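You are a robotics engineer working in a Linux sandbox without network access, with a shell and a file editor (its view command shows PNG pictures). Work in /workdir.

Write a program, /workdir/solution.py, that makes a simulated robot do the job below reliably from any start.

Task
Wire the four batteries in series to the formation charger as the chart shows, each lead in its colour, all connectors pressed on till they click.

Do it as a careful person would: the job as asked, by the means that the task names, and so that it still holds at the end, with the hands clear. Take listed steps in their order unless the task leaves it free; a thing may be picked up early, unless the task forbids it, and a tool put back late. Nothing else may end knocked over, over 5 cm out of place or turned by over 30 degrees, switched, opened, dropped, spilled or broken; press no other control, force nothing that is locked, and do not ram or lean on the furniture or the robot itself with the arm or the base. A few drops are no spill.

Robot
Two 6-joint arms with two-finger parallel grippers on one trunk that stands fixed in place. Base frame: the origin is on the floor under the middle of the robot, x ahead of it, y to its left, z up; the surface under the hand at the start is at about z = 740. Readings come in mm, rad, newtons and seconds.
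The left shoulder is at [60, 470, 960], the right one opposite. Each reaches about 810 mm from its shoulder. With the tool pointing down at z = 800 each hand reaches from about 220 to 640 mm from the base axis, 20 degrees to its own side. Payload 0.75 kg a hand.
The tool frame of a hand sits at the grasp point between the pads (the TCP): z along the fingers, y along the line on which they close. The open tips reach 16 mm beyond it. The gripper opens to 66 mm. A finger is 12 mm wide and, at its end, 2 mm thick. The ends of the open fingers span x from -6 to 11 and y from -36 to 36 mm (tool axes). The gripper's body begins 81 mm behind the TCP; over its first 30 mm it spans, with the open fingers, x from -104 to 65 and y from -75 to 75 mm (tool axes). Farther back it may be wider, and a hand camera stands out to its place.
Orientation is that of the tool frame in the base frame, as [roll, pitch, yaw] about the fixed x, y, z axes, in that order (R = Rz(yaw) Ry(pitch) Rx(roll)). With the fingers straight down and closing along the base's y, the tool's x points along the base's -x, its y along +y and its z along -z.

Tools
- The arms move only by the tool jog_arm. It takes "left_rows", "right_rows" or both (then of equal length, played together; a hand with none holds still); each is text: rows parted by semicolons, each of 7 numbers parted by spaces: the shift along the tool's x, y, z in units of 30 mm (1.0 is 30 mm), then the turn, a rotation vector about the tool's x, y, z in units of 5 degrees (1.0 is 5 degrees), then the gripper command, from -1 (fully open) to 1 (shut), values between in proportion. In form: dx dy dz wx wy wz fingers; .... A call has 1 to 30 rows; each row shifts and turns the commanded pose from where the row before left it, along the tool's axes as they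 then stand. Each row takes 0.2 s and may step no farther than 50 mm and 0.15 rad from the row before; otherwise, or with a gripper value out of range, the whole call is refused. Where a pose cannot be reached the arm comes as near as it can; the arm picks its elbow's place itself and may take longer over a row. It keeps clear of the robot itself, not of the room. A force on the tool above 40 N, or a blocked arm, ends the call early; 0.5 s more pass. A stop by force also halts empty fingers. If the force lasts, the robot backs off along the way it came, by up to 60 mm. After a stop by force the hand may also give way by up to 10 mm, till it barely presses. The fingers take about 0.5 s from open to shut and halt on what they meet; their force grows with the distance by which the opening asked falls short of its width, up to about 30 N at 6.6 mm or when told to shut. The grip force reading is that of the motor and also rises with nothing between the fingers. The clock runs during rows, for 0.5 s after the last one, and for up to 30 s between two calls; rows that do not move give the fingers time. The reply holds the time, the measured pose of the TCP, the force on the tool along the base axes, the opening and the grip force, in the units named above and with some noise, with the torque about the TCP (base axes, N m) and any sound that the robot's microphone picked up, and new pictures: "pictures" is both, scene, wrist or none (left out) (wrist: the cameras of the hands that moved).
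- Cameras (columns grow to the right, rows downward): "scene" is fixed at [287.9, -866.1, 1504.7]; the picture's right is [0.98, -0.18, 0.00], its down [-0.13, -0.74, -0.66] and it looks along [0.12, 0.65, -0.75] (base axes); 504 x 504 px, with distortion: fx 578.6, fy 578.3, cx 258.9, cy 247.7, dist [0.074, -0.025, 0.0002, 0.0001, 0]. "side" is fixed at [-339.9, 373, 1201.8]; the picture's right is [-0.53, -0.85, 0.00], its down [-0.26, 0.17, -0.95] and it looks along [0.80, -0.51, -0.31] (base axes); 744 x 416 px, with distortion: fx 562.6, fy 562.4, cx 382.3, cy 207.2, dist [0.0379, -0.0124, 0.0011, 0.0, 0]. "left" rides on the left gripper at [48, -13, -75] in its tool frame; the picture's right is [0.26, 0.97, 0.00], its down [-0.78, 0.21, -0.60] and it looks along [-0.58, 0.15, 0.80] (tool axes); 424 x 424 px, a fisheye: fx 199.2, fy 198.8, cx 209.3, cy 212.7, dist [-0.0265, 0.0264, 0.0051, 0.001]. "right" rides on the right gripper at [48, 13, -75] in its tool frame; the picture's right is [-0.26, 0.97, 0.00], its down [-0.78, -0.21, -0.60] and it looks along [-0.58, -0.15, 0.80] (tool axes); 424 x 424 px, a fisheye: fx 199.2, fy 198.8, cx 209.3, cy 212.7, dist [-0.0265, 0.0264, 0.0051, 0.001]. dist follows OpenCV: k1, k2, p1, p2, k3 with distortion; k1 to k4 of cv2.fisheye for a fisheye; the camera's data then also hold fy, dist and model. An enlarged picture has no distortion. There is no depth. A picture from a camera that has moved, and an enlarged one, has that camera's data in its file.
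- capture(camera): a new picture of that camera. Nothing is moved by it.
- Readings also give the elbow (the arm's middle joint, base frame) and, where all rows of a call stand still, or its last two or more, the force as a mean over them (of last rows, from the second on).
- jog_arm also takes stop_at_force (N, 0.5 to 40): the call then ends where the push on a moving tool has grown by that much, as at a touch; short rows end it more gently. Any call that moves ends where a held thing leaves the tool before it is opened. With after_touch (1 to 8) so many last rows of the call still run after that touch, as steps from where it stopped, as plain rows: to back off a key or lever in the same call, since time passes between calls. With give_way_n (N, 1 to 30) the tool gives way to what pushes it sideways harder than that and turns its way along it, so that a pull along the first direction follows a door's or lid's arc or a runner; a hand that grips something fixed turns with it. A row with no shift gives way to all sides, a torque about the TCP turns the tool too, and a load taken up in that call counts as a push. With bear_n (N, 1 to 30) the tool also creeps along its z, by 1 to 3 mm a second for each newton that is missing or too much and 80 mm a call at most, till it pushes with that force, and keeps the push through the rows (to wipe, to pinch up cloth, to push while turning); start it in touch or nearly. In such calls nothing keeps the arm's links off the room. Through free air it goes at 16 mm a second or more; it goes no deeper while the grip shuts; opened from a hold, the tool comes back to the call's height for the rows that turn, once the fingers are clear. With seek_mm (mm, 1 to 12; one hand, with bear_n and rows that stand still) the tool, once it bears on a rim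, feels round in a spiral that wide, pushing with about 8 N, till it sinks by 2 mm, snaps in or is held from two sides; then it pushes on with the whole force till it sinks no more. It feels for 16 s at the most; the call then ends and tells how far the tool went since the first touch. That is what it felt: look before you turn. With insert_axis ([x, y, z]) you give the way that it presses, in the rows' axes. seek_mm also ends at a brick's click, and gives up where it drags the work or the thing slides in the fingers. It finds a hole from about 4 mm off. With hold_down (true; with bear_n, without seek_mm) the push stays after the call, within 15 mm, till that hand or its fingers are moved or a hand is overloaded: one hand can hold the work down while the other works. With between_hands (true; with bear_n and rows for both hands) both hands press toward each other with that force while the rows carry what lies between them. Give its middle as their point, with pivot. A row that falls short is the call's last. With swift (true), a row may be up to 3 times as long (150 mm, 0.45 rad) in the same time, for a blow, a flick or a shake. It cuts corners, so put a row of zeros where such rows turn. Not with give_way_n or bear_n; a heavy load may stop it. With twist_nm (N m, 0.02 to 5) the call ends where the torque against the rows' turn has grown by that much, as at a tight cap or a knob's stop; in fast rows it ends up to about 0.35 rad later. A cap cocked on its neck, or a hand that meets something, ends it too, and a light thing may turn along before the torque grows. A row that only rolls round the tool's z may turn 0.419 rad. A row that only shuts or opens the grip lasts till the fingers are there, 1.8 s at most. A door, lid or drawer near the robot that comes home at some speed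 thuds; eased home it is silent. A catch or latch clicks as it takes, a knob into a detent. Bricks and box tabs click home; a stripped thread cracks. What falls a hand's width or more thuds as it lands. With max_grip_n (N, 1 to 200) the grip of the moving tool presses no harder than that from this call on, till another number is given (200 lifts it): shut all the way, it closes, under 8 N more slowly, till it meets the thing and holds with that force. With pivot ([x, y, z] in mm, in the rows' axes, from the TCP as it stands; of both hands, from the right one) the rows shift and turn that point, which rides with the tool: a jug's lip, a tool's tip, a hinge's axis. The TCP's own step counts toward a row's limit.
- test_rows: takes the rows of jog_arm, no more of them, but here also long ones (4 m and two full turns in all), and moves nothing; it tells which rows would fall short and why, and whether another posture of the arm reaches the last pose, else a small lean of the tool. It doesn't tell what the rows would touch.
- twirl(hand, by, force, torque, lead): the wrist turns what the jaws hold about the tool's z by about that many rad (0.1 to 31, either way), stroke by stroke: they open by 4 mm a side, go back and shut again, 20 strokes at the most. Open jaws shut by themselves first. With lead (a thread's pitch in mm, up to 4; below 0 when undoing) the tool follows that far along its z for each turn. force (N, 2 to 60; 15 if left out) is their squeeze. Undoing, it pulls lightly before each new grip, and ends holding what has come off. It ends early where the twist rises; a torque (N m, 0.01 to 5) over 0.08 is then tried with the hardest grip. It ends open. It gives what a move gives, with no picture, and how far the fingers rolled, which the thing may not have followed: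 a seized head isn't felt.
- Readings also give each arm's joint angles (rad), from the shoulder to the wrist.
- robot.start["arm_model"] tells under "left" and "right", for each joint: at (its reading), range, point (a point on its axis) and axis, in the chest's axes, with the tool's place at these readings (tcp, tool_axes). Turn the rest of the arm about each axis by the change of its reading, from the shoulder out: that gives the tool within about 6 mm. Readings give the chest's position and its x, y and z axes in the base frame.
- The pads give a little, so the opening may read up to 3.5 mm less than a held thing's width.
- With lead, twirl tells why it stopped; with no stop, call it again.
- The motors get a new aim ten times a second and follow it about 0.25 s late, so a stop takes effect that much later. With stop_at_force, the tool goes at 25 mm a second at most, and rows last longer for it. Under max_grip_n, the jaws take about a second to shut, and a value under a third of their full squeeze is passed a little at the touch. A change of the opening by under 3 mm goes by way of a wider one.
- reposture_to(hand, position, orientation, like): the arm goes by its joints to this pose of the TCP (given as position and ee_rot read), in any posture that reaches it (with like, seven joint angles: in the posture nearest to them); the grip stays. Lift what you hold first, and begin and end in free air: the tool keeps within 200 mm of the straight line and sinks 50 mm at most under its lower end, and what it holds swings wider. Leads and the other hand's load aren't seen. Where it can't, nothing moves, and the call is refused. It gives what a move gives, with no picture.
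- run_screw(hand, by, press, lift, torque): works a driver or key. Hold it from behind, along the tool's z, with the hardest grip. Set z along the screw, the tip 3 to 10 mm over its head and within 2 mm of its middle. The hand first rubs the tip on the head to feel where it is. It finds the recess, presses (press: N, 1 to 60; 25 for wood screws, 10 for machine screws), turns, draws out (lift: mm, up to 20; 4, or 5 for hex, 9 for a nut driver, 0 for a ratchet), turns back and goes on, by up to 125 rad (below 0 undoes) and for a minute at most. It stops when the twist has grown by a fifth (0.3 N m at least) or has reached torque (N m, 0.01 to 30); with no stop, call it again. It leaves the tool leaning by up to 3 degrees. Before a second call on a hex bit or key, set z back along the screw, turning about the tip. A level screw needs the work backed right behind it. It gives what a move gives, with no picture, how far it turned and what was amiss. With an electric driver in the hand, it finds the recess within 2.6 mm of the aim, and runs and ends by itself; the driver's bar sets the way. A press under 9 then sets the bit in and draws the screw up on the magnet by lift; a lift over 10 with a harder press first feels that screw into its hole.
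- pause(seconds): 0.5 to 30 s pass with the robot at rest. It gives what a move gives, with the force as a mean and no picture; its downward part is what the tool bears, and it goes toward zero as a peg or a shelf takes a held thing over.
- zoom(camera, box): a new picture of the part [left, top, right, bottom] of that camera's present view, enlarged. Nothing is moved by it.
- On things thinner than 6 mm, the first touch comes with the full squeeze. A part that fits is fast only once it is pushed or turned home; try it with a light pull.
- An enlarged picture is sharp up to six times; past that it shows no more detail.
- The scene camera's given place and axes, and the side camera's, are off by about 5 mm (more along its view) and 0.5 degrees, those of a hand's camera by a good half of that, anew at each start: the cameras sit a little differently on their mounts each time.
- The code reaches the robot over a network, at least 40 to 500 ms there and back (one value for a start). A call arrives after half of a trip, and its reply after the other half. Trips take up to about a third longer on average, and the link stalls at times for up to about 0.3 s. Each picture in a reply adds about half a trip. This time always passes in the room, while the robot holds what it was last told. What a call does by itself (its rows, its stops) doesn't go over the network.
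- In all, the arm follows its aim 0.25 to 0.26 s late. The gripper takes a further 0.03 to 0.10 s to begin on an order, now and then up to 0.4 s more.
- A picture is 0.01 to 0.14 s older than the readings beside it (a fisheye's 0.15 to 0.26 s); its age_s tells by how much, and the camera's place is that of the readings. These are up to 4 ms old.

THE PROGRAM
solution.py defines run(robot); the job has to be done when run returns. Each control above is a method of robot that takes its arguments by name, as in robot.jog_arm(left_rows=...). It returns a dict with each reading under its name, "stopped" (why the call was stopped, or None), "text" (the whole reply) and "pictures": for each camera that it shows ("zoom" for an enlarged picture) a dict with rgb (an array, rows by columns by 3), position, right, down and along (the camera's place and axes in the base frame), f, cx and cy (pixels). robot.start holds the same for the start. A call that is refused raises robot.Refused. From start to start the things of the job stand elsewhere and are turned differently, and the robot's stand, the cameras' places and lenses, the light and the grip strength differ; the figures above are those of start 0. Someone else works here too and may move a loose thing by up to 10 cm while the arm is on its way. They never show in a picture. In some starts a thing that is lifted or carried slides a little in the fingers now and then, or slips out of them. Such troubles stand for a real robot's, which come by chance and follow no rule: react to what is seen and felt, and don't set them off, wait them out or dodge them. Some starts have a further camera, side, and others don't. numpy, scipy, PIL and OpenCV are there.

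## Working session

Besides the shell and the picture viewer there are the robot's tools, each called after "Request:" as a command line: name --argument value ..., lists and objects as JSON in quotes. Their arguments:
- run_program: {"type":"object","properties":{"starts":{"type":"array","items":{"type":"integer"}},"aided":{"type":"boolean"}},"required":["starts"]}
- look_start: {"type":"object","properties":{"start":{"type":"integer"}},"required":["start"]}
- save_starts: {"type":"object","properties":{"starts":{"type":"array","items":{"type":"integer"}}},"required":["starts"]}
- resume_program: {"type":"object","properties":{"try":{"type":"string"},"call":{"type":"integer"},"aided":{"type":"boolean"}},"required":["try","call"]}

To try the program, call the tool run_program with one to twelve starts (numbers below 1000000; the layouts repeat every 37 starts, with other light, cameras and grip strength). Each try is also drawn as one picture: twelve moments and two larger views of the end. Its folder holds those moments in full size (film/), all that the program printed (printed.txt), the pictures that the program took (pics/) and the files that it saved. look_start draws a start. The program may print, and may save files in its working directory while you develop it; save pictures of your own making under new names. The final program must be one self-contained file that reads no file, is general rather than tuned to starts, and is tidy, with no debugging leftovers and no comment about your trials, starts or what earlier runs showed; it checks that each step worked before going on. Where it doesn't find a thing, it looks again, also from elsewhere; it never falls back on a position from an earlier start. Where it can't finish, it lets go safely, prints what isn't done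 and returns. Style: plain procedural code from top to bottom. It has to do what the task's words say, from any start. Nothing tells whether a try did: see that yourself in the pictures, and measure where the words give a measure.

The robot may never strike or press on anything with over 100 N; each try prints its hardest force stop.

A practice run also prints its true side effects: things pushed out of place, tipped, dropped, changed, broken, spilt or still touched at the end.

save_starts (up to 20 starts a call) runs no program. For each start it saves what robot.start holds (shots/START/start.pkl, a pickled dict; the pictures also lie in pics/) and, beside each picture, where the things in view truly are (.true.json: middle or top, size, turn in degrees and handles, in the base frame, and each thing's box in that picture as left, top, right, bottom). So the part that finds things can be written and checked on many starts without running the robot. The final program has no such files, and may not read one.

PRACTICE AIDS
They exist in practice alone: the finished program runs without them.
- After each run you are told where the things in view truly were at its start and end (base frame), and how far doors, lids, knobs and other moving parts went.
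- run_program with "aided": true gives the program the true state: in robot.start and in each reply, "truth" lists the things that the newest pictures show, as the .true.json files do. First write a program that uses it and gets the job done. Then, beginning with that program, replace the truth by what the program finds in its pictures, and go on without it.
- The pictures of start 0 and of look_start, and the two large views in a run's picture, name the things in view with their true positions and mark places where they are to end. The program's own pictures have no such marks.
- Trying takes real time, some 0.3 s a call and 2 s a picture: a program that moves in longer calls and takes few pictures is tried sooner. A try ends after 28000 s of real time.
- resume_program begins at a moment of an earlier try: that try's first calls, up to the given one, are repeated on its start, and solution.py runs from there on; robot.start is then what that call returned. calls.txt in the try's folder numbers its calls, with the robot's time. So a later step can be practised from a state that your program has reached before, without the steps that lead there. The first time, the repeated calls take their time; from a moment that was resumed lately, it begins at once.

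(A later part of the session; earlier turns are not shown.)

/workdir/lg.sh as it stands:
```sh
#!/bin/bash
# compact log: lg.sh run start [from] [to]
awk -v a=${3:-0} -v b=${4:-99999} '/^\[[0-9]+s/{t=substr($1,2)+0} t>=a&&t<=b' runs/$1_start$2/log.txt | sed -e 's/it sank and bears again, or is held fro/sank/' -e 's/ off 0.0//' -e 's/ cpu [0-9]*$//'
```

```bash
cd /workdir; ./lg.sh 022 3 | grep -v '^      (' | cut -c1-170 | grep -v 'grip 0\|last_look \[' | head -190
```

```text
[140s #58] find_chart [220.  20.   0.] 235.0 fixture [468.2   0.4] res 0.40 n 35 
[158s #70] observe black
      bla (-141.4,-328.9,753.9) tilt 1 top@-8 boot@36/-1 flaw 0.11 -> (array([  84., -170.]), 0.4, False)
      bla (62.9,-284.3,753.4) tilt 1 top@64 boot@-137/1 flaw 0.13 -> (array([-145., -279.]), 0.4, True)
      bla (-144.6,-278.6,754.4) tilt 1 top@45 boot@-174/1 flaw 0.20 -> (array([  63., -284.]), 0.4, True)
      bla (-13.8,-190.7,754.9) tilt 0 top@-122 boot@-48/-0 flaw 0.23 -> (array([ 112., -131.]), 4.2, True)
      bla (112.2,-131.4,757.1) tilt 15 top@58 boot@75/-14 flaw 0.35 -> (array([ -14., -191.]), 4.2, True)
      bla (84.3,-169.6,751.3) tilt 89 top@-14 boot@-97/-79 flaw 0.53 -> (array([-141., -329.]), 0.4, False)
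[158s #70] rate_options 0.47+0.70 right [-145. -279.] C- lean 24 s 14.0 around -158  
[188s #76] examine True (-144.5,-278.6,754.7) tilt 2 top@54 boot@-175/1 flaw 0.05 margin 41 | true [-144. -278.  756.] err [-0.5 -0.6 -1.3] tilt 0 yaw -174.0 
[188s #76] rate_options 0.48+0.70 right [-144. -279.] C- lean 24 s 14.0 around -158  
[209s #87] pick lean 24 s 12.8 around -157 q [0.6  0.55 1.81 0.04 1.22 0.09] 
[234s #95] lower_on_post C- OK q [ 0.85  0.95  0.68 -0.32  1.24 -2.24] (63.6,-36.2,877.2) tilt 0 top@-97 boot@-22/-0 | true [ 62. -36. 879.] err [ 1.6 -0.2 -1.8] tilt 2 y
[257s #110] observe black
      bla (-142.0,-328.7,754.5) tilt 1 top@-9 boot@36/-1 flaw 0.14 -> (array([  63., -284.]), 36.4, True)
      bla (62.5,-284.0,752.8) tilt 0 top@70 boot@-139/0 flaw 0.15 -> (array([-142., -329.]), 36.4, True)
      bla (111.0,-131.8,754.6) tilt 27 top@50 boot@130/-5 flaw 0.33 -> (array([  85., -170.]), 1.0, False)
      bla (-12.3,-175.4,750.6) tilt 89 top@-65 boot@14/-84 flaw 0.40 -> (array([ 62., -36.]), 1.0, False)
      bla (84.6,-169.6,751.7) tilt 91 top@-7 boot@-100/-75 flaw 0.61 -> (array([ 111., -132.]), 1.0, False)
[257s #110] rate_options 1.08+0.00 right [ -12. -175.] D+ lean 44 s 30.2 around 172  
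[285s #116] examine True (-1.8,-176.6,747.8) tilt 90 top@30 boot@123/-88 flaw 0.19 margin 8 | true [  -2. -177.  751.] err [ 0.2  0.4 -3.2] tilt 90 yaw -58.0 
[285s #116] rate_options inf+0.00 right [  -2. -177.] D+ lean 0 s 5.5 around -0  
[305s #128] observe black
      bla (-142.0,-328.5,754.1) tilt 1 top@-3 boot@35/-1 flaw 0.11 -> (array([  63., -284.]), 42.7, True)
      bla (62.6,-284.1,753.0) tilt 1 top@59 boot@-138/1 flaw 0.14 -> (array([-142., -328.]), 42.7, True)
      bla (-1.9,-177.9,750.5) tilt 90 top@-156 boot@114/51 flaw 0.35 -> (array([ 112., -131.]), 6.3, True)
      bla (112.2,-130.8,755.3) tilt 15 top@52 boot@76/-13 flaw 0.36 -> (array([  -2., -178.]), 6.3, True)
      bla (84.6,-169.8,753.6) tilt 97 top@-7 boot@-146/-81 flaw 0.59 -> (array([ 62., -36.]), 6.3, False)
[305s #128] rate_options inf+0.00 right [  85. -170.] D+ lean 0 s 5.5 around -0  
[337s #134] examine True (85.7,-169.4,751.6) tilt 92 top@-28 boot@63/-30 flaw 0.29 margin 6 | true [  92. -171.  757.] err [-6.3  1.6 -5.4] tilt 0 yaw 177.0 
[337s #134] rate_options 5.88+0.00 right [  86. -169.] D+ lean -80 s 30.2 around -45 MOVE 
[363s #150] pick FAILED 
[380s #162] observe black
      bla (-141.4,-328.9,753.9) tilt 1 top@69 boot@36/-1 flaw 0.09 -> (array([  63., -284.]), 38.3, True)
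      bla (62.8,-284.3,753.0) tilt 1 top@102 boot@-138/0 flaw 0.15 -> (array([-141., -329.]), 38.3, True)
      bla (111.9,-131.3,757.1) tilt 10 top@48 boot@76/-9 flaw 0.25 -> (array([ -10., -175.]), 9.5, False)
      bla (73.5,-171.4,756.4) tilt 3 top@16 boot@179/3 flaw 0.26 -> (array([ 62., -36.]), 9.5, False)
      bla (-10.3,-174.8,751.2) tilt 79 top@-69 boot@-124/-72 flaw 0.45 -> (array([ 112., -131.]), 9.5, False)
[380s #162] rate_options 1.44+0.00 right [  73. -171.] D+ lean 35 s 30.2 around 90  
[411s #168] examine True (67.9,-169.1,746.4) tilt 92 top@-29 boot@67/-67 flaw 0.38 margin 0 | true [  76. -171.  757.] err [ -8.1   1.9 -10.6] tilt 1 yaw 173.0 
[411s #168] rate_options inf+0.00 right [  68. -169.] D+ lean 0 s 5.5 around -0  
[432s #180] observe black
      bla (-141.5,-328.9,755.5) tilt 2 top@-25 boot@37/-1 flaw 0.15 -> (array([  63., -284.]), 54.1, True)
      bla (62.6,-284.0,753.5) tilt 0 top@52 boot@-138/0 flaw 0.15 -> (array([-141., -329.]), 54.1, True)
      bla (74.0,-171.6,755.8) tilt 0 top@135 boot@178/-0 flaw 0.23 -> (array([ 62., -36.]), 12.6, False)
      bla (112.0,-130.8,756.3) tilt 8 top@45 boot@74/-7 flaw 0.34 -> (array([ -11., -175.]), 12.6, True)
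      bla (-10.9,-175.3,751.5) tilt 86 top@-67 boot@-144/-74 flaw 0.40 -> (array([ 112., -131.]), 12.6, True)
[432s #180] rate_options 1.54+0.00 right [  74. -172.] D+ lean 35 s 30.2 around 90  
[461s #186] examine True (74.0,-171.6,756.0) tilt 3 top@174 boot@172/-3 flaw 0.11 margin 8 | true [  76. -171.  757.] err [-2.  -0.6 -1. ] tilt 1 yaw 173.0 
[461s #186] rate_options 1.31+0.00 right [  74. -172.] D+ lean 35 s 30.2 around 98  
[481s #198] pick lean 35 s 29.8 off 0.7 around 98 q [0.35 0.78 1.36 0.74 0.89 1.45] 
[520s #210] lower_on_post D+ FAILED q [0.75 0.95 0.7  0.29 0.95 2.6 ] (65.1,33.5,873.9) tilt 1 top@131 boot@150/-1 | true [ 64.  35. 874.] err [ 1.1 -1.5 -0.1] tilt 3 yaw
[523s #212] look_in_hand lean 40 s 30.4 off 1.5 around 98 mouth moved [-2.9 -0.  -1.5] now (133.2,-31.9,837.3) tilt 2 top@121 boot@151/-1 | true [133. -31. 840.] err [ 0.
[544s #220] lower_on_post D+ FAILED q [0.77 0.87 0.9  0.27 0.72 2.72] (61.8,38.5,869.3) tilt 1 top@79 boot@143/-0 | true [ 62.  39. 872.] err [-0.2 -0.5 -2.7] tilt 2 yaw 
[556s #223] look_in_hand lean 53 s 30.3 off 1.1 around 98 mouth moved [-4.3 -0.  -5.1] now (98.1,41.8,885.5) tilt 19 top@117 boot@124/-19 | true [ 97.  43. 888.] err [ 1.
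[575s #229] lower_on_post D+ OK q [ 1.02  0.96  0.86 -0.91  0.88 -1.83] (59.1,36.9,868.7) tilt 1 top@55 boot@91/-1 | true [ 59.  37. 871.] err [ 0.1 -0.1 -2.3] tilt 3 yaw
[582s #234] bear_down D+ OK (1.9,0.6,832.6|3)(1.8,0.7,832.5|7)(1.9,0.4,830.7|12)(1.4,0.9,827.6|12*)(1.4,0.4,828.1)
[606s #249] observe black
      bla (62.7,-284.1,753.1) tilt 0 top@-10 boot@-139/0 flaw 0.14 -> (array([-142., -329.]), 61.1, True)
      bla (-142.0,-328.7,754.5) tilt 1 top@-8 boot@35/-1 flaw 0.16 -> (array([  63., -284.]), 61.1, True)
      bla (166.7,18.0,752.5) tilt 6 top@-106 boot@40/5 flaw 0.27 -> (array([  -2., -178.]), 61.1, False)
      bla (-2.4,-177.6,749.8) tilt 90 top@-154 boot@116/52 flaw 0.32 -> (array([167.,  18.]), 61.1, False)
[606s #249] rate_options 0.09+0.42 right [  63. -284.] B+ lean 0 s 11.0 around 158 
[634s #255] examine True (62.9,-284.3,753.9) tilt 2 top@89 boot@-139/2 flaw 0.12 margin 124 | true [  63. -283.  756.] err [-0.1 -1.3 -2.1] tilt 0 yaw -138.0 
[634s #255] rate_options 0.08+0.42 right [  63. -284.] B+ lean 0 s 11.0 around -158  
[656s #266] pick lean -1 s 10.2 off 0.5 around -157 q [ 0.39  0.75  1.33 -0.02  1.05 -0.72] 
[671s #272] lower_on_post B+ OK q [ 0.9   0.81  0.89 -0.01  1.44 -0.54] (-60.7,-37.3,879.7) tilt 1 top@144 boot@-120/0 | true [-61. -36. 881.] err [ 0.3 -1.3 -1.3] tilt 1
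[677s #276] bear_down B+ OK (0.1,-0.9,833.4|0)(-0.0,-0.9,833.3|3)(0.0,-0.7,828.7|10*)(0.0,-0.8,828.8)
[700s #291] observe black
      bla (-118.5,-221.3,750.0) tilt 90 top@-170 boot@100/15 flaw 0.14 -> (array([-62., -36.]), 10.7, True)
      bla (0.5,-177.0,745.6) tilt 96 top@27 boot@-53/57 flaw 0.39 -> (array([165.,  17.]), 10.7, False)
      bla (165.2,17.0,756.7) tilt 114 top@-139 boot@118/-28 flaw 0.44 -> (array([   1., -177.]), 10.7, False)
[700s #291] rate_options 2.25+0.00 right [-119. -221.] A- lean 63 s 30.2 around -67  
[721s #297] examine True (-118.5,-221.5,749.3) tilt 91 top@-170 boot@100/16 flaw 0.07 margin 64 | true [-118. -222.  751.] err [-0.5  0.5 -1.7] tilt 90 yaw 100.0 
[721s #297] rate_options 2.54+0.00 right [-119. -221.] A- lean 63 s 30.2 around -67  
[744s #310] pick lean 63 s 29.3 off 0.2 around -67 q [ 0.97  0.33  2.27 -1.06  0.5   1.71] 
[768s #317] lower_on_post A- OK q [ 1.28  0.91  1.05 -1.18  1.25 -1.29] (-61.3,36.1,875.9) tilt 0 top@165 boot@-120/-0 | true [-62.  36. 875.] err [0.7 0.1 0.9] tilt 2 ya
[773s #321] bear_down A- OK (1.6,0.6,831.7|-2)(1.5,0.8,831.4|7)(1.4,0.8,830.2|11*)(1.4,0.4,830.4)
[800s #336] observe black
      bla (-2.0,-177.7,750.1) tilt 90 top@-152 boot@118/-34 flaw 0.30 -> (array([166.,  16.]), 99.0, False)
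      bla (166.3,16.4,756.2) tilt 2 top@-100 boot@37/1 flaw 0.36 -> (array([  -2., -178.]), 99.0, False)
[800s #336] rate_options 2.86+0.13 right [  -2. -178.] C+ lean -70 s 30.2 around 45  
[821s #342] examine True (-2.2,-176.9,749.8) tilt 90 top@-150 boot@-60/-87 flaw 0.17 margin 1 | true [  -2. -177.  751.] err [-0.2  0.1 -1.2] tilt 90 yaw -58.0 
[821s #342] rate_options 3.11+0.13 right [  -2. -177.] C+ lean -70 s 30.2 around -15  
[848s #352] pick lean -70 s 29.7 off 0.1 around -15 q [0.55 0.52 1.85 0.43 0.44 2.86] 
[886s #364] lower_on_post C+ FAILED q [ 0.29  0.92  1.1   1.25  1.4  -1.97] (61.1,-124.1,873.1) tilt 1 top@39 boot@120/-0 | true [  61. -124.  873.] err [ 0.1 -0.1  0.1] 
[889s #366] look_in_hand lean -68 s 28.9 off 0.1 around -15 mouth moved [-1.1  0.   0.8] now (139.1,-161.1,837.2) tilt 23 top@43 boot@103/-12 | true [ 139. -161.  839.] e
[921s #376] lower_on_post C+ FAILED q [ 0.28  0.91  1.09  1.21  1.39 -1.96] (65.4,-131.9,870.9) tilt 1 top@63 boot@120/-0 | true [  65. -132.  871.] err [ 0.4  0.1 -0.1] 
[924s #378] look_in_hand lean -57 s 28.2 around -15 mouth moved [-3.2 -0.   4.4] now (133.9,-136.1,834.1) tilt 16 top@27 boot@98/-6 | true [ 134. -137.  835.] err [-0.1  
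[956s #387] lower_on_post C+ FAILED q [ 0.35  0.71  1.36  1.15  1.04 -1.84] (64.5,-124.8,872.2) tilt 0 top@51 boot@105/-0 | true [  64. -126.  873.] err [ 0.5  1.2 -0.8] 
[958s #389] look_in_hand lean -57 s 28.0 off 0.7 around -15 mouth moved [-0.6  0.   0.5] now (137.7,-135.9,830.1) tilt 22 top@96 boot@104/-21 | true [ 137. -137.  832.] e
[989s #398] lower_on_post C+ FAILED q [ 0.34  0.72  1.34  1.14  1.05 -1.84] (66.8,-125.7,871.9) tilt 1 top@53 boot@106/-0 | true [  66. -127.  873.] err [ 0.8  1.3 -1.1] 
[989s #398] resting_poses (157.0,-195.0,765.9) tilt 87 top@-120 boot@-42/-75 
[1007s #405] set_down done 
[1044s #426] observe black
      bla (126.7,-185.0,749.5) tilt 91 top@100 boot@13/66 flaw 0.12 -> (array([167.,  17.]), 99.0, False)
      bla (167.1,16.7,754.2) tilt 2 top@-175 boot@38/1 flaw 0.20 -> (array([ 127., -185.]), 99.0, False)
[1044s #426] rate_options 4.55+0.13 right [ 127. -185.] C+ lean 100 s 8.0 around -30 MOVE 
[1066s #433] examine True (126.9,-185.3,749.2) tilt 92 top@100 boot@14/67 flaw 0.08 margin 30 | true [ 127. -184.  751.] err [-0.1 -1.3 -1.8] tilt 90 yaw 9.0 
[1066s #433] rate_options 4.59+0.13 right [ 127. -185.] C+ lean 100 s 8.0 around -30 MOVE 
[1086s #444] pick lean 100 s 8.4 off 0.5 around -30 q [0.44 1.01 0.85 0.12 1.15 1.78] 
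[1086s #444] resting_poses (217.0,-195.0,761.0) tilt 130 top@-150 boot@168/42 
[1100s #450] set_down done 
[1120s #462] observe black
      bla (138.7,-227.7,749.4) tilt 89 top@85 boot@-3/-54 flaw 0.09 -> (array([167.,  17.]), 99.0, False)
      bla (166.9,17.2,756.4) tilt 1 top@2 boot@48/-1 flaw 0.29 -> (array([ 139., -228.]), 99.0, False)
[1120s #462] rate_options 2.02+0.16 right [ 139. -228.] C+ lean -90 s 11.0 around 30  
[1134s #466] resume lead [ 22.  19. -81.  21.  40. -17.] q [ 0.71  1.04  0.72 -0.58  1.42  1.25] 
[1140s #469] examine True (138.6,-228.4,748.6) tilt 90 top@-93 boot@-3/80 flaw 0.11 margin 1 | true [ 139. -227.  751.] err [-0.4 -1.4 -2.4] tilt 90 yaw 173.0 
[1140s #469] rate_options 1.51+0.16 right [ 139. -228.] C+ lean -51 s 11.0 around -173  
[1159s #479] pick lean -51 s 10.7 off 0.2 around -172 q [0.2  1.01 1.   0.75 1.1  1.51] 
[1190s #488] lower_on_post C+ FAILED q [ 0.92  0.91  0.96 -0.91  1.38  1.81] (61.1,-122.1,879.7) tilt 1 top@-139 boot@135/-0 | true [  60. -122.  879.] err [ 1.1 -0.1  0.
[1196s #490] look_in_hand lean -48 s 11.2 off 0.4 around -172 mouth moved [ 0.2 -0.   0.6] now (122.2,-157.7,787.2) tilt 28 top@-32 boot@-166/20 | true [ 122. -157.  788.
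[1230s #499] lower_on_post C+ FAILED q [ 0.36  0.93  0.9   0.84  1.43 -1.78] (60.3,-125.7,873.2) tilt 1 top@73 boot@-75/1 | true [  60. -126.  873.] err [0.3 0.3 0.2] til
[1233s #501] look_in_hand lean -49 s 11.6 off 0.1 around -172 mouth moved [0.2 0.  0.3] now (140.3,-142.3,793.5) tilt 29 top@144 boot@-93/16 | true [ 141. -143.  795.] er
[1264s #510] lower_on_post C+ FAILED q [ 0.35  0.95  0.86  0.86  1.45 -1.79] (64.0,-127.7,874.6) tilt 0 top@82 boot@-74/0 | true [  64. -128.  875.] err [ 0.   0.3 -0.4] 
[1267s #512] look_in_hand lean -49 s 11.6 off 0.5 around -172 mouth moved [-0.4 -0.   0.5] now (130.9,-136.4,833.8) tilt 29 top@146 boot@-93/16 | true [ 131. -137.  835.]
[1298s #521] lower_on_post C+ FAILED q [ 0.36  0.94  0.88  0.86  1.44 -1.8 ] (61.9,-124.8,875.0) tilt 1 top@-156 boot@-74/-0 | true [  62. -125.  876.] err [-0.1  0.2 -1.
[1298s #521] resting_poses (187.0,-165.0,753.3) tilt 89 top@-135 boot@-37/82 
[1316s #528] set_down done 
[1355s #549] observe black
      bla (187.2,-159.2,749.6) tilt 90 top@99 boot@-171/78 flaw 0.16 -> (array([167.,  16.]), 99.0, False)
      bla (167.1,16.5,754.6) tilt 1 top@-175 boot@38/1 flaw 0.22 -> (array([ 187., -159.]), 99.0, False)
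[1355s #549] rate_options inf+0.16 right [ 187. -159.] C+ lean 0 s 5.5 around -0  
[1380s #556] examine True (187.6,-158.6,748.8) tilt 90 top@99 boot@-172/82 flaw 0.14 margin 25 | true [ 188. -158.  751.] err [-0.4 -0.6 -2.2] tilt 90 yaw -170.0 
[1380s #556] rate_options inf+0.16 right [ 188. -159.] C+ lean 0 s 5.5 around -0  
[1407s #568] observe black
      bla (187.5,-158.4,749.6) tilt 91 top@100 boot@-175/84 flaw 0.15 -> (array([167.,  17.]), 99.0, False)
      bla (166.5,16.6,756.1) tilt 1 top@-103 boot@37/1 flaw 0.60 -> (array([ 187., -158.]), 99.0, False)
[1407s #568] rate_options inf+0.16 right [ 187. -158.] C+ lean 0 s 5.5 around -0  
[1427s #574] examine True (187.7,-158.7,748.7) tilt 90 top@99 boot@-175/83 flaw 0.12 margin 17 | true [ 188. -158.  751.] err [-0.3 -0.7 -2.3] tilt 90 yaw -170.0 
[1427s #574] rate_options inf+0.17 right [ 188. -159.] C+ lean 0 s 5.5 around -0  
[1453s #586] observe black
      bla (187.3,-158.4,749.6) tilt 91 top@100 boot@-178/84 flaw 0.14 -> (array([166.,  16.]), 99.0, False)
      bla (166.1,16.4,756.4) tilt 2 top@-114 boot@36/2 flaw 0.63 -> (array([ 187., -158.]), 99.0, False)
[1453s #586] rate_options inf+0.16 right [ 187. -158.] C+ lean 0 s 5.5 around -0  
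[1473s #592] examine True (187.8,-158.7,748.5) tilt 90 top@99 boot@-171/80 flaw 0.14 margin 6 | true [ 187. -158.  751.] err [ 0.8 -0.7 -2.5] tilt 90 yaw -170.0 
[1473s #592] rate_options inf+0.17 right [ 188. -159.] C+ lean 0 s 5.5 around -0  
[1500s #604] observe black
      bla (186.8,-158.5,749.5) tilt 91 top@99 boot@-178/82 flaw 0.20 -> (array([166.,  16.]), 99.0, False)
      bla (165.7,16.0,756.0) tilt 1 top@-108 boot@36/1 flaw 0.66 -> (array([ 187., -159.]), 99.0, False)
[1500s #604] rate_options inf+0.16 right [ 187. -159.] C+ lean 0 s 5.5 around -0  
[1522s #610] examine True (187.3,-158.8,748.8) tilt 90 top@99 boot@-171/80 flaw 0.14 margin 5 | true [ 187. -158.  751.] err [ 0.3 -0.8 -2.2] tilt 90 yaw -170.0 
[1522s #610] rate_options inf+0.17 right [ 187. -159.] C+ lean 0 s 5.5 around -0  
[1548s #622] observe black
      bla (186.9,-158.4,749.8) tilt 91 top@100 boot@-175/83 flaw 0.16 -> (array([166.,  17.]), 99.0, False)
      bla (166.2,16.6,756.2) tilt 2 top@-108 boot@39/2 flaw 0.60 -> (array([ 187., -158.]), 99.0, False)
[1548s #622] rate_options inf+0.16 right [ 187. -158.] C+ lean 0 s 5.5 around -0  
[1568s #628] examine True (187.4,-158.9,748.9) tilt 90 top@99 boot@-172/81 flaw 0.13 margin 5 | true [ 187. -158.  751.] err [ 0.4 -0.9 -2.1] tilt 90 yaw -170.0 
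[1568s #628] rate_options inf+0.17 right [ 187. -159.] C+ lean 0 s 5.5 around -0  
[1587s #636] resume lead [ -1.  -4. -67.  13.  26.   3.] q [ 0.31  0.87  0.57 -0.18  1.63 -1.79] 
[1594s #641] observe black
      bla (187.2,-158.3,749.6) tilt 90 top@100 boot@-173/81 flaw 0.16 -> (array([166.,  16.]), 99.0, False)
      bla (166.3,16.4,756.5) tilt 4 top@-112 boot@34/3 flaw 0.68 -> (array([ 187., -158.]), 99.0, False) 
[1594s #641] rate_options inf+0.16 right [ 187. -158.] C+ lean 0 s 5.5 around -0  
[1613s #647] examine True (187.6,-158.6,748.6) tilt 90 top@100 boot@-171/80 flaw 0.13 margin 6 | true [ 187. -158.  751.] err [ 0.6 -0.6 -2.4] tilt 90 yaw -170.0 
[1613s #647] rate_options inf+0.17 right [ 188. -159.] C+ lean 0 s 5.5 around -0  
[1634s #658] observe blue
      blu (-140.4,371.7,756.5) tilt 2 top@-84 boot@58/2 flaw 0.13 -> (array([ 65., 416.]), 99.0, True)
      blu (65.3,415.9,755.2) tilt 4 top@-152 boot@133/-1 flaw 0.20 -> (array([-140.,  372.]), 99.0, True)
      red (-152.0,317.9,756.5) tilt 2 top@-78 boot@168/1 flaw 0.24 -> (array([ 54., 361.]), 99.0, True)
      red (53.6,360.9,754.6) tilt 2 top@-157 boot@-113/-2 flaw 0.44 -> (array([-152.,  318.]), 99.0, True)
[1634s #658] rate_options 0.12+0.70 left [-140.  372.] charger- lean 0 s 11.0 around -22  
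[1660s #664] examine True (-140.7,371.8,755.4) tilt 1 top@-34 boot@58/0 flaw 0.05 margin 60 | true [-140.  371.  756.] err [-0.7  0.8 -0.6] tilt 0 yaw 57.0 
[1660s #664] rate_options 0.12+0.70 left [-141.  372.] charger- lean 0 s 11.0 around -22  
[1684s #675] pick lean -0 s 10.4 off 0.4 around -23 q [ 0.36  0.2   2.35 -0.03  0.59  0.99] 
[1703s #682] lower_on_post charger- OK q [ 0.48  0.7   1.09 -0.01  1.34  1.02] (63.6,223.7,876.3) tilt 0 top@-97 boot@54/0 | true [ 64. 223. 878.] err [-0.4  0.7 -1.7] ti
[1722s #695] observe blue
      blu (73.2,398.2,751.0) tilt 88 top@25 boot@114/-6 flaw 0.20 -> (array([ 62., 220.]), 99.0, True)
      red (-151.9,317.8,756.3) tilt 2 top@-63 boot@167/1 flaw 0.26 -> (array([ 54., 361.]), 99.0, True)
      red (54.1,361.1,754.5) tilt 2 top@-162 boot@-113/-1 flaw 0.53 -> (array([-152.,  318.]), 99.0, True)
[1722s #695] rate_options 2.05+0.00 left [ 73. 398.] D- lean -63 s 30.2 around -90  
[1740s #701] examine True (73.5,398.5,750.2) tilt 90 top@25 boot@115/2 flaw 0.15 margin 67 | true [ 73. 398. 751.] err [ 0.5  0.5 -0.8] tilt 90 yaw 115.0 
[1740s #701] rate_options 2.23+0.00 left [ 73. 399.] D- lean -63 s 30.2 around -98  
[1763s #713] pick lean -63 s 29.3 off 0.3 around -98 q [0.01 1.03 0.86 0.29 1.64 0.39] 
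[1785s #719] lower_on_post D- OK q [ 0.91  0.63  1.58 -1.47  0.91  2.05] (66.6,126.8,882.2) tilt 1 top@-169 boot@106/-0 | true [ 67. 127. 880.] err [-0.4 -0.2  2.2] tilt 
[1792s #724] bear_down D- FAILED (3.7,-0.5,836.7|3)(3.6,-0.6,836.6|7)(2.9,-0.7,835.9|12)(2.9,-0.7,834.9|14)(3.1,-0.5,835.6)
[1818s #741] bear_down D- FAILED (-20.3,-18.8,852.8|11)(-21.9,-19.3,852.8|12)(-23.2,-20.9,851.1|24)(-23.4,-22.2,850.8|31)(-23.9,-22.6,850.8|34)(-24.0,-22.8,850.7|37)(-22.
[1819s #742] press_top D- FAILED (3.2,0.7,897.5|-1)(-2.5,-2.3,882.9)(-0.4,0.1,877.7)(0.6,2.7,878.3)(1.1,-1.2,878.4)(-0.4,0.9,878.5)(-1.5,-3.0,867.9)(-1.4,-4.4,867.6|11)(-
[1836s #754] bear_down D- FAILED (-17.5,-14.1,854.5|12)(-19.2,-13.4,854.9|11)(-18.4,-14.1,853.7|20)(-19.8,-12.7,853.8|18)(-19.2,-13.0,852.6|26)(-19.8,-12.2,852.1|28)(-19.
[1838s #755] press_top D- FAILED (0.4,1.6,898.0|1)(0.6,0.4,883.3)(0.3,-0.4,879.7)(-0.1,0.2,876.5)(1.6,-0.2,869.4)(1.3,0.2,869.5|12)(-0.4,1.1,869.7|11)(0.6,0.2,868.5|20)(-
[1891s #786] observe blue
      bla (186.9,-158.8,750.3) tilt 90 top@99 boot@-171/80 flaw 0.21 -> (array([167.,  17.]), 99.0, False)
      bla (167.1,17.1,755.1) tilt 2 top@155 boot@37/1 flaw 0.32 -> (array([ 187., -159.]), 99.0, False)
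      red (-152.0,317.7,755.0) tilt 4 top@-69 boot@167/2 flaw 0.39 -> (array([ 54., 361.]), 99.0, True)
      red (54.0,360.6,753.3) tilt 3 top@-167 boot@-113/-2 flaw 0.41 -> (array([-152.,  318.]), 99.0, True)
[1962s #818] observe blue
      bla (187.1,-158.9,750.3) tilt 93 top@100 boot@170/82 flaw 0.23 -> (array([167.,  17.]), 99.0, False)
      bla (166.9,17.3,755.9) tilt 2 top@157 boot@38/1 flaw 0.34 -> (array([ 187., -159.]), 99.0, False)
      red (-151.9,317.4,755.6) tilt 4 top@-72 boot@165/2 flaw 0.38 -> (array([ 53., 361.]), 99.0, True)
```

```bash
cd /workdir; ./lg.sh 022 5 560 1700 | grep -v '^      (\|^      red\|^      blu' | cut -c1-170 | grep -v 'grip 0\|last_look \[' | head -150
```

```text
[562s #244] lower_on_post D+ FAILED q [0.57 0.97 0.68 0.43 1.34 1.87] (60.5,36.7,875.0) tilt 0 top@-87 boot@-60/-0 | true [ 60.  37. 873.] err [ 0.5 -0.3  2. ] tilt 179 y
[562s #244] resting_poses (167.0,-105.0,759.5) tilt 6 top@45 boot@-116/6 
[575s #250] set_down done 
[589s #262] observe black
      bla (75.1,-175.1,751.4) tilt 91 top@-10 boot@-111/-82 flaw 0.11 -> (array([ 147., -130.]), 4.8, False)
      bla (146.6,-129.7,758.3) tilt 30 top@4 boot@-146/26 flaw 0.15 -> (array([  75., -175.]), 4.8, False)
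      bla (-129.0,-340.2,755.0) tilt 2 top@12 boot@-93/0 flaw 0.17 -> (array([  18., -427.]), 92.9, True)
      bla (17.7,-427.3,756.2) tilt 1 top@80 boot@-108/1 flaw 0.18 -> (array([-129., -340.]), 92.9, True)
      bla (30.0,-171.9,757.7) tilt 13 top@6 boot@160/12 flaw 0.20 -> (array([ 62., -36.]), 4.8, True)
[589s #262] rate_options 2.48+0.00 right [  30. -172.] D+ lean -24 s 30.2 around -67  
[611s #268] examine True (34.0,-171.6,750.1) tilt 90 top@179 boot@89/-86 flaw 0.10 margin 0 | true [  33. -171.  751.] err [ 1.  -0.6 -0.9] tilt 90 yaw 90.0 
[611s #268] rate_options inf+0.00 right [  34. -172.] D+ lean 0 s 5.5 around -0  
[632s #280] observe black
      bla (-129.6,-339.6,754.0) tilt 2 top@23 boot@-93/1 flaw 0.12 -> (array([  17., -426.]), 87.6, True)
      bla (17.1,-426.5,755.0) tilt 1 top@86 boot@-109/1 flaw 0.13 -> (array([-130., -340.]), 87.6, True)
      bla (74.5,-174.6,749.7) tilt 90 top@-10 boot@79/-90 flaw 0.16 -> (array([ 62., -36.]), 0.1, True)
      bla (34.0,-171.4,749.4) tilt 99 top@-0 boot@-173/-81 flaw 0.19 -> (array([ 147., -129.]), 0.1, False)
      bla (147.1,-129.1,759.2) tilt 27 top@3 boot@-166/27 flaw 0.26 -> (array([  34., -171.]), 0.1, False)
[632s #280] rate_options inf+0.00 right [  74. -175.] D+ lean 0 s 5.5 around -0  
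[655s #286] examine True (73.5,-175.1,749.2) tilt 87 top@166 boot@-134/-83 flaw 0.06 margin 1 | true [  74. -175.  751.] err [-0.5 -0.1 -1.8] tilt 90 yaw 76.0 
[655s #286] rate_options inf+0.00 right [  73. -175.] D+ lean 0 s 5.5 around -0  
[670s #298] observe black
      bla (146.7,-129.1,756.3) tilt 27 top@0 boot@-161/26 flaw 0.13 -> (array([  75., -175.]), 0.4, False)
      bla (74.7,-174.9,749.9) tilt 90 top@-11 boot@79/-89 flaw 0.14 -> (array([ 147., -129.]), 0.4, False)
      bla (-129.4,-340.2,754.5) tilt 3 top@25 boot@-93/1 flaw 0.15 -> (array([  18., -427.]), 104.7, True)
      bla (17.5,-427.1,756.2) tilt 1 top@134 boot@-108/1 flaw 0.15 -> (array([-129., -340.]), 104.7, True)
      bla (35.1,-171.7,746.9) tilt 103 top@1 boot@154/-75 flaw 0.22 -> (array([ 62., -36.]), 0.4, True)
[670s #298] rate_options inf+0.00 right [  35. -172.] D+ lean 0 s 5.5 around -0  
[692s #304] examine True (33.6,-171.5,749.8) tilt 90 top@179 boot@89/-85 flaw 0.10 margin 1 | true [  33. -171.  751.] err [ 0.6 -0.5 -1.2] tilt 90 yaw 90.0 
[692s #304] rate_options inf+0.00 right [  34. -171.] D+ lean 0 s 5.5 around -0  
[709s #316] observe black
      bla (147.4,-128.8,759.1) tilt 27 top@1 boot@-155/25 flaw 0.13 -> (array([  75., -174.]), 4.6, False)
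      bla (74.9,-174.3,749.2) tilt 90 top@170 boot@-100/-88 flaw 0.13 -> (array([ 147., -129.]), 4.6, False)
      bla (17.0,-426.9,754.0) tilt 1 top@58 boot@-109/1 flaw 0.14 -> (array([-129., -340.]), 89.1, True)
      bla (-129.4,-339.8,753.8) tilt 1 top@11 boot@-93/0 flaw 0.14 -> (array([  17., -427.]), 89.1, True)
      bla (34.8,-171.1,747.3) tilt 104 top@-0 boot@179/-76 flaw 0.22 -> (array([ 62., -36.]), 4.6, False)
[709s #316] rate_options inf+0.00 right [  35. -171.] D+ lean 0 s 5.5 around -0  
[734s #322] examine True (33.7,-171.5,746.2) tilt 89 top@176 boot@-89/74 flaw 0.10 margin 1 | true [  33. -171.  751.] err [ 0.7 -0.5 -4.8] tilt 90 yaw 90.0 
[734s #322] rate_options inf+0.00 right [  34. -171.] D+ lean 0 s 5.5 around -0  
[752s #334] observe black
      bla (74.7,-175.6,750.6) tilt 90 top@170 boot@80/-88 flaw 0.11 -> (array([ 62., -36.]), 1.8, True)
      bla (146.4,-130.2,758.7) tilt 30 top@4 boot@-143/26 flaw 0.14 -> (array([  35., -172.]), 1.8, False)
      bla (-129.8,-340.5,754.8) tilt 1 top@68 boot@-93/1 flaw 0.15 -> (array([  17., -427.]), 94.3, True)
      bla (34.6,-172.4,751.1) tilt 93 top@0 boot@118/-84 flaw 0.17 -> (array([ 146., -130.]), 1.8, False)
      bla (16.8,-427.5,756.5) tilt 2 top@129 boot@-110/1 flaw 0.18 -> (array([-130., -341.]), 94.3, True)
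[752s #334] rate_options inf+0.00 right [  75. -176.] D+ lean 0 s 5.5 around -0  
[776s #340] examine True (73.1,-176.3,750.4) tilt 90 top@-10 boot@108/90 flaw 0.12 margin 2 | true [  74. -175.  751.] err [-0.9 -1.3 -0.6] tilt 90 yaw 76.0 
[776s #340] rate_options inf+0.00 right [  73. -176.] D+ lean 0 s 5.5 around -0  
[796s #352] observe black
      bla (16.5,-426.7,755.3) tilt 0 top@144 boot@-109/0 flaw 0.09 -> (array([-130., -340.]), 30.3, False)
      bla (73.8,-175.1,750.3) tilt 90 top@-10 boot@80/-54 flaw 0.15 -> (array([ 62., -36.]), 9.6, False)
      bla (-130.1,-339.5,756.1) tilt 1 top@70 boot@-92/1 flaw 0.16 -> (array([  16., -427.]), 30.3, False)
      bla (146.1,-129.3,757.4) tilt 29 top@2 boot@-152/27 flaw 0.17 -> (array([  47., -172.]), 9.6, False)
      bla (47.3,-171.6,750.1) tilt 90 top@-178 boot@92/-78 flaw 0.20 -> (array([ 146., -129.]), 9.6, False)
[796s #352] rate_options inf+0.00 right [  74. -175.] D+ lean 0 s 5.5 around -0  
[817s #358] examine True (74.2,-176.8,750.9) tilt 91 top@-11 boot@86/-80 flaw 0.09 margin 0 | true [  74. -175.  751.] err [ 0.2 -1.8 -0.1] tilt 90 yaw 76.0 
[817s #358] rate_options inf+0.00 right [  74. -177.] D+ lean 0 s 5.5 around -0  
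[835s #370] observe black
      bla (-130.3,-340.2,755.6) tilt 2 top@10 boot@-94/0 flaw 0.12 -> (array([  16., -427.]), 92.4, True)
      bla (73.6,-174.8,749.9) tilt 90 top@-11 boot@79/18 flaw 0.13 -> (array([ 62., -36.]), 11.2, False)
      bla (15.9,-426.6,757.0) tilt 3 top@132 boot@-108/1 flaw 0.14 -> (array([-130., -340.]), 92.4, True)
      bla (33.1,-171.8,750.2) tilt 90 top@180 boot@90/-80 flaw 0.16 -> (array([ 146., -129.]), 11.2, False)
      bla (146.4,-129.0,757.7) tilt 29 top@3 boot@-147/26 flaw 0.18 -> (array([  33., -172.]), 11.2, False)
[835s #370] rate_options 0.17+0.43 right [-130. -340.] B+ lean 0 s 11.0 around 158  
[860s #376] examine True (-129.7,-340.1,755.8) tilt 2 top@27 boot@-94/1 flaw 0.05 margin 31 | true [-130. -339.  756.] err [ 0.3 -1.1 -0.2] tilt 0 yaw -92.0 
[860s #376] rate_options 0.17+0.42 right [-130. -340.] B+ lean 12 s 11.0 around 150 
[883s #388] pick lean 12 s 10.1 off 0.3 around 150 q [ 0.24  0.27  2.25 -0.23  0.77 -0.57] 
[900s #395] lower_on_post B+ OK q [ 0.79  0.69  1.16 -0.02  1.52 -0.12] (-69.4,-34.9,872.9) tilt 1 top@19 boot@-97/0 | true [-69. -34. 874.] err [-0.4 -0.9 -1.1] tilt 1 y
[906s #400] bear_down B+ FAILED (-0.4,-0.3,833.9|0)(-0.4,-0.3,833.7|4)(-0.4,-0.3,833.6|8)(-0.2,-0.2,833.0|12)(-0.4,-0.3,833.3)
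[920s #410] bear_down B+ OK (1.2,-0.6,861.1|7)(0.0,-1.7,857.4|12*)(-0.5,-2.1,857.6)
[922s #411] press_top B+ OK (-0.8,0.6,898.2|-1)(-0.4,-0.4,886.2)(-0.2,-0.7,878.6)(2.3,0.2,867.7)(0.9,-0.8,867.9|7)(-0.2,-1.9,864.3|12*)(-0.8,-2.3,864.5)(-1.7,-3.0,905.9)
[935s #423] observe black
      bla (-48.9,-256.6,750.8) tilt 90 top@-142 boot@128/-4 flaw 0.12 -> (array([ 62., -36.]), 0.7, False)
      bla (145.5,-129.3,758.3) tilt 20 top@-1 boot@23/-18 flaw 0.18 -> (array([  56., -170.]), 1.5, False)
      bla (55.6,-169.7,751.7) tilt 87 top@162 boot@-142/-85 flaw 0.20 -> (array([ 146., -129.]), 1.5, False)
      bla (81.6,-169.5,752.2) tilt 86 top@-97 boot@22/81 flaw 0.22 -> (array([-62., -36.]), 0.7, True)
[935s #423] rate_options inf+0.00 right [  82. -169.] A- lean 0 s 5.5 around -0  
[956s #429] examine True (74.4,-175.0,750.3) tilt 90 top@-9 boot@81/-78 flaw 0.07 margin 1 | true [  74. -175.  751.] err [ 0.4 -0.  -0.7] tilt 90 yaw 76.0 
[956s #429] rate_options inf+0.00 right [  74. -175.] A- lean 0 s 5.5 around -0  
[974s #441] observe black
      bla (73.5,-174.8,751.0) tilt 88 top@-11 boot@82/51 flaw 0.10 -> (array([ 62., -36.]), 0.0, False)
      bla (-49.1,-257.1,750.9) tilt 90 top@-142 boot@128/-5 flaw 0.13 -> (array([-62., -36.]), 13.7, True)
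      bla (33.1,-171.5,750.8) tilt 90 top@179 boot@-91/66 flaw 0.15 -> (array([ 146., -129.]), 0.0, False)
      bla (146.1,-129.5,758.2) tilt 28 top@1 boot@-151/25 flaw 0.19 -> (array([  33., -171.]), 0.0, False)
[974s #441] rate_options 1.55+0.00 right [ -49. -257.] A- lean 70 s 8.0 around -105  
[996s #447] examine True (-48.4,-257.1,750.8) tilt 91 top@-142 boot@128/-1 flaw 0.08 margin 47 | true [ -49. -257.  751.] err [ 0.6 -0.1 -0.2] tilt 90 yaw 128.0 
[996s #447] rate_options 1.73+0.00 right [ -48. -257.] A- lean 70 s 8.0 around -105  
[1016s #457] pick lean 70 s 7.2 off 0.1 around -105 q [ 0.11  0.37  2.14  0.76  0.57 -1.17] 
[1037s #464] lower_on_post A- OK q [ 1.24  0.93  1.17 -1.21  1.55 -0.98] (-57.5,40.1,886.4) tilt 3 top@-151 boot@-105/-2 | true [-58.  41. 887.] err [ 0.5 -0.9 -0.6] tilt
[1043s #469] bear_down A- FAILED (-0.6,-0.9,833.7|-1)(-0.5,-0.9,833.6|5)(-0.4,-0.9,833.4|11)(-0.4,-1.2,831.0|12)(-0.4,-1.2,831.2)
[1060s #479] bear_down A- OK (5.9,5.3,865.5|7*)(5.9,5.9,866.2)
[1061s #480] press_top A- OK (0.5,3.4,904.5|-0)(0.0,-1.7,881.7)(0.8,-1.0,876.9)(-0.7,0.4,876.6)(1.1,0.4,864.9)(1.0,0.5,864.5|7*)(1.1,1.1,865.2)(-0.6,0.6,904.9)
[1075s #492] observe black
      bla (146.3,-129.0,756.7) tilt 25 top@3 boot@30/-23 flaw 0.11 -> (array([  33., -171.]), 1.1, False)
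      bla (33.1,-170.9,751.0) tilt 93 top@1 boot@175/-87 flaw 0.12 -> (array([ 146., -129.]), 1.1, False)
      bla (73.0,-174.1,751.7) tilt 97 top@-12 boot@-178/-83 flaw 0.16 -> (array([ 62., -36.]), 1.1, False)
[1075s #492] rate_options 0.41+2.64 right [ 146. -129.] B- lean 35 s 11.0 around 150  
[1094s #498] examine True (146.7,-129.4,758.7) tilt 26 top@4 boot@-164/26 flaw 0.09 margin 35 | true [ 146. -129.  759.] err [ 0.7 -0.4 -0.3] tilt 148 yaw -168.0 
[1094s #498] rate_options 0.37+2.54 right [ 147. -129.] C+ lean -35 s 11.0 around -165  
[1121s #514] pick FAILED 
[1135s #526] observe black
      bla (33.2,-171.0,750.5) tilt 90 top@0 boot@91/-89 flaw 0.16 -> (array([ 146., -129.]), 4.3, False)
      bla (73.5,-174.2,750.5) tilt 90 top@168 boot@86/-88 flaw 0.16 -> (array([ 62., -36.]), 4.3, False)
      bla (145.7,-129.1,758.7) tilt 26 top@1 boot@-160/25 flaw 0.17 -> (array([  33., -171.]), 4.3, False)
[1135s #526] rate_options 0.48+2.53 right [ 146. -129.] C+ lean 35 s 11.0 around -15  
[1155s #532] examine True (146.6,-129.4,759.0) tilt 26 top@4 boot@-163/26 flaw 0.09 margin 39 | true [ 146. -129.  759.] err [ 0.6 -0.4  0. ] tilt 148 yaw -168.0 
[1155s #532] rate_options 0.51+2.53 right [ 147. -129.] C+ lean 35 s 11.0 around -15  
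[1184s #547] pick lean 35 s 10.8 off 0.6 around -15 q [ 0.45  1.    0.83 -0.09  1.18 -2.68] 
[1212s #556] lower_on_post C+ FAILED q [ 0.61  0.41  1.76 -0.66  0.56 -2.04] (59.3,-126.6,875.7) tilt 0 top@71 boot@-165/0 | true [  60. -126.  875.] err [-0.7 -0.6  0.7]
[1215s #558] look_in_hand lean 35 s 8.8 off 0.3 around -8 mouth moved [ 1.9 -0.  -1.1] now (84.3,-152.4,884.1) tilt 18 top@88 boot@175/-1 | true [  84. -152.  882.] err [
[1251s #568] lower_on_post C+ FAILED q [0.3  0.46 1.69 0.69 0.7  1.83] (62.2,-130.6,870.1) tilt 1 top@80 boot@-106/1 | true [  62. -131.  867.] err [0.2 0.4 3.1] tilt 174
[1254s #570] look_in_hand lean 32 s 8.8 off 1.1 around -12 mouth moved [ 1.  -0.   0.7] now (134.0,-132.3,833.9) tilt 6 top@-147 boot@-103/-4 | true [ 134. -133.  831.] e
[1283s #578] lower_on_post C+ FAILED q [0.33 0.45 1.68 0.61 0.69 1.97] (61.6,-125.5,873.6) tilt 0 top@5 boot@-106/0 | true [  61. -126.  871.] err [0.6 0.5 2.6] tilt 173 
[1285s #580] look_in_hand lean 31 s 8.9 off 1.3 around -12 mouth moved [0.2 0.  0.2] now (146.2,-133.7,883.4) tilt 5 top@-173 boot@-108/-2 | true [ 146. -134.  881.] err 
[1312s #588] lower_on_post C+ FAILED q [0.36 0.43 1.72 0.55 0.6  2.15] (60.6,-124.8,872.9) tilt 0 top@-24 boot@-113/-0 | true [  60. -125.  871.] err [0.6 0.2 1.9] tilt 1
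[1312s #588] resting_poses (-3.0,-235.0,758.8) tilt 1 top@-180 boot@13/1 
[1328s #594] set_down done 
[1369s #616] observe black
      bla (87.8,-175.0,749.9) tilt 90 top@-13 boot@-103/-90 flaw 0.15 -> (array([  41., -144.]), 11.7, True)
      bla (6.0,-225.5,755.5) tilt 1 top@165 boot@14/1 flaw 0.22 -> (array([ 62., -36.]), 11.7, False)
      bla (41.2,-144.0,813.0) tilt 68 top@16 boot@122/35 flaw 0.27 -> (array([  88., -175.]), 11.7, True)
[1369s #616] rate_options 0.18+2.65 right [   6. -226.] B- lean 0 s 11.0 around 23 
[1406s #623] examine True (6.1,-226.4,757.4) tilt 178 top@-26 boot@11/1 flaw 0.07 margin 87 | true [   5. -226.  757.] err [ 1.1 -0.4  0.4] tilt 180 yaw 11.0 
[1406s #623] rate_options 4.64+2.65 right [   6. -226.] C+ lean 125 s 8.0 around 60 MOVE 
[1424s #632] pick lean 125 s 7.8 off 0.4 around 60 q [ 0.03  0.92  1.25  0.68  1.65 -2.46] 
[1424s #632] resting_poses (47.0,-225.0,759.0) tilt 115 top@-60 boot@16/27 
[1436s #638] set_down done 
[1450s #650] observe black
      bla (36.8,-244.4,751.1) tilt 90 top@1 boot@-90/-80 flaw 0.12 -> (array([  54., -163.]), 13.7, True)
      bla (87.4,-175.9,750.2) tilt 90 top@-12 boot@78/-54 flaw 0.14 -> (array([ 62., -36.]), 13.7, False)
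      bla (54.4,-162.9,760.1) tilt 33 top@-175 boot@-177/-32 flaw 1.26 -> (array([  37., -244.]), 13.7, True)
[1450s #650] rate_options 0.93+3.17 right [  37. -244.] B- lean -63 s 11.0 around 7  
[1469s #656] examine True (37.2,-244.0,751.0) tilt 92 top@1 boot@-69/85 flaw 0.11 margin 19 | true [  37. -244.  751.] err [ 0.2  0.  -0. ] tilt 90 yaw -89.0 
[1469s #656] rate_options 0.87+3.14 right [  37. -244.] C+ lean -63 s 11.0 around 180  
[1489s #667] pick lean -63 s 10.7 off 0.9 around 180 q [0.2  0.97 1.01 0.16 1.67 0.15] 
[1507s #673] lower_on_post C+ OK q [ 0.12  0.82  1.27  1.09  1.44 -2.09] (63.6,-123.4,876.1) tilt 1 top@105 boot@-76/1 | true [  64. -124.  874.] err [-0.4  0.6  2.1] til
[1513s #678] bear_down C+ OK (0.2,-0.9,836.7|4)(0.3,-0.8,836.5|8)(0.4,-0.7,835.5|11)(0.2,-0.8,831.3|11*)(-0.1,-0.7,831.8)
[1533s #693] observe black
      bla (51.7,-196.4,758.3) tilt 134 top@167 boot@138/42 flaw 0.29 -> (array([  62., -124.]), 3.6, True)
      bla (87.1,-177.0,750.8) tilt 89 top@175 boot@-100/-80 flaw 0.40 -> (array([ 62., -36.]), 3.6, False)
[1533s #693] rate_options 5.42+0.00 right [  52. -196.] B- lean -125 s 8.0 around 82 MOVE 
[1558s #700] examine True (51.4,-196.4,758.3) tilt 45 top@-12 boot@38/-33 flaw 0.13 margin 56 | true [  50. -196.  758.] err [ 1.4 -0.4  0.3] tilt 133 yaw 150.0 
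[1558s #700] rate_options 0.90+0.00 right [  51. -196.] B- lean -24 s 30.2 around -0  
[1578s #712] pick lean -24 s 29.9 off 0.3 around -0 q [ 0.17  0.92  1.04  0.43  1.51 -0.3 ] 
[1608s #720] lower_on_post B- FAILED q [ 0.78  0.49  1.47 -0.35  1.45  2.31] (-59.5,-124.8,876.2) tilt 1 top@166 boot@-83/0 | true [ -59. -123.  876.] err [-0.5 -1.8  0.2
[1610s #722] look_in_hand lean -20 s 30.1 off 0.2 around -0 mouth moved [-1.8 -0.   0.9] now (-53.2,-136.9,879.7) tilt 4 top@96 boot@-83/4 | true [ -53. -135.  880.] err 
[1637s #730] lower_on_post B- FAILED q [ 0.75  0.44  1.52 -0.29  1.38  2.28] (-60.8,-125.5,874.6) tilt 0 top@-177 boot@-83/0 | true [ -61. -124.  875.] err [ 0.2 -1.5 -0.
[1638s #732] look_in_hand lean -16 s 29.5 around 0 mouth moved [-2.1  0.   0.1] now (-56.7,-136.4,880.8) tilt 3 top@103 boot@-83/3 | true [ -57. -135.  881.] err [ 0.3 -1
[1665s #740] lower_on_post B- FAILED q [ 0.72  0.42  1.55 -0.23  1.34  2.24] (-62.2,-126.4,873.8) tilt 1 top@42 boot@-83/0 | true [ -62. -125.  874.] err [-0.2 -1.4 -0.2]
[1667s #742] look_in_hand lean -13 s 29.7 around 4 mouth moved [-1.7  0.   0.6] now (-89.7,-133.2,881.2) tilt 3 top@97 boot@-86/3 | true [ -90. -132.  882.] err [ 0.3 -1.
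```

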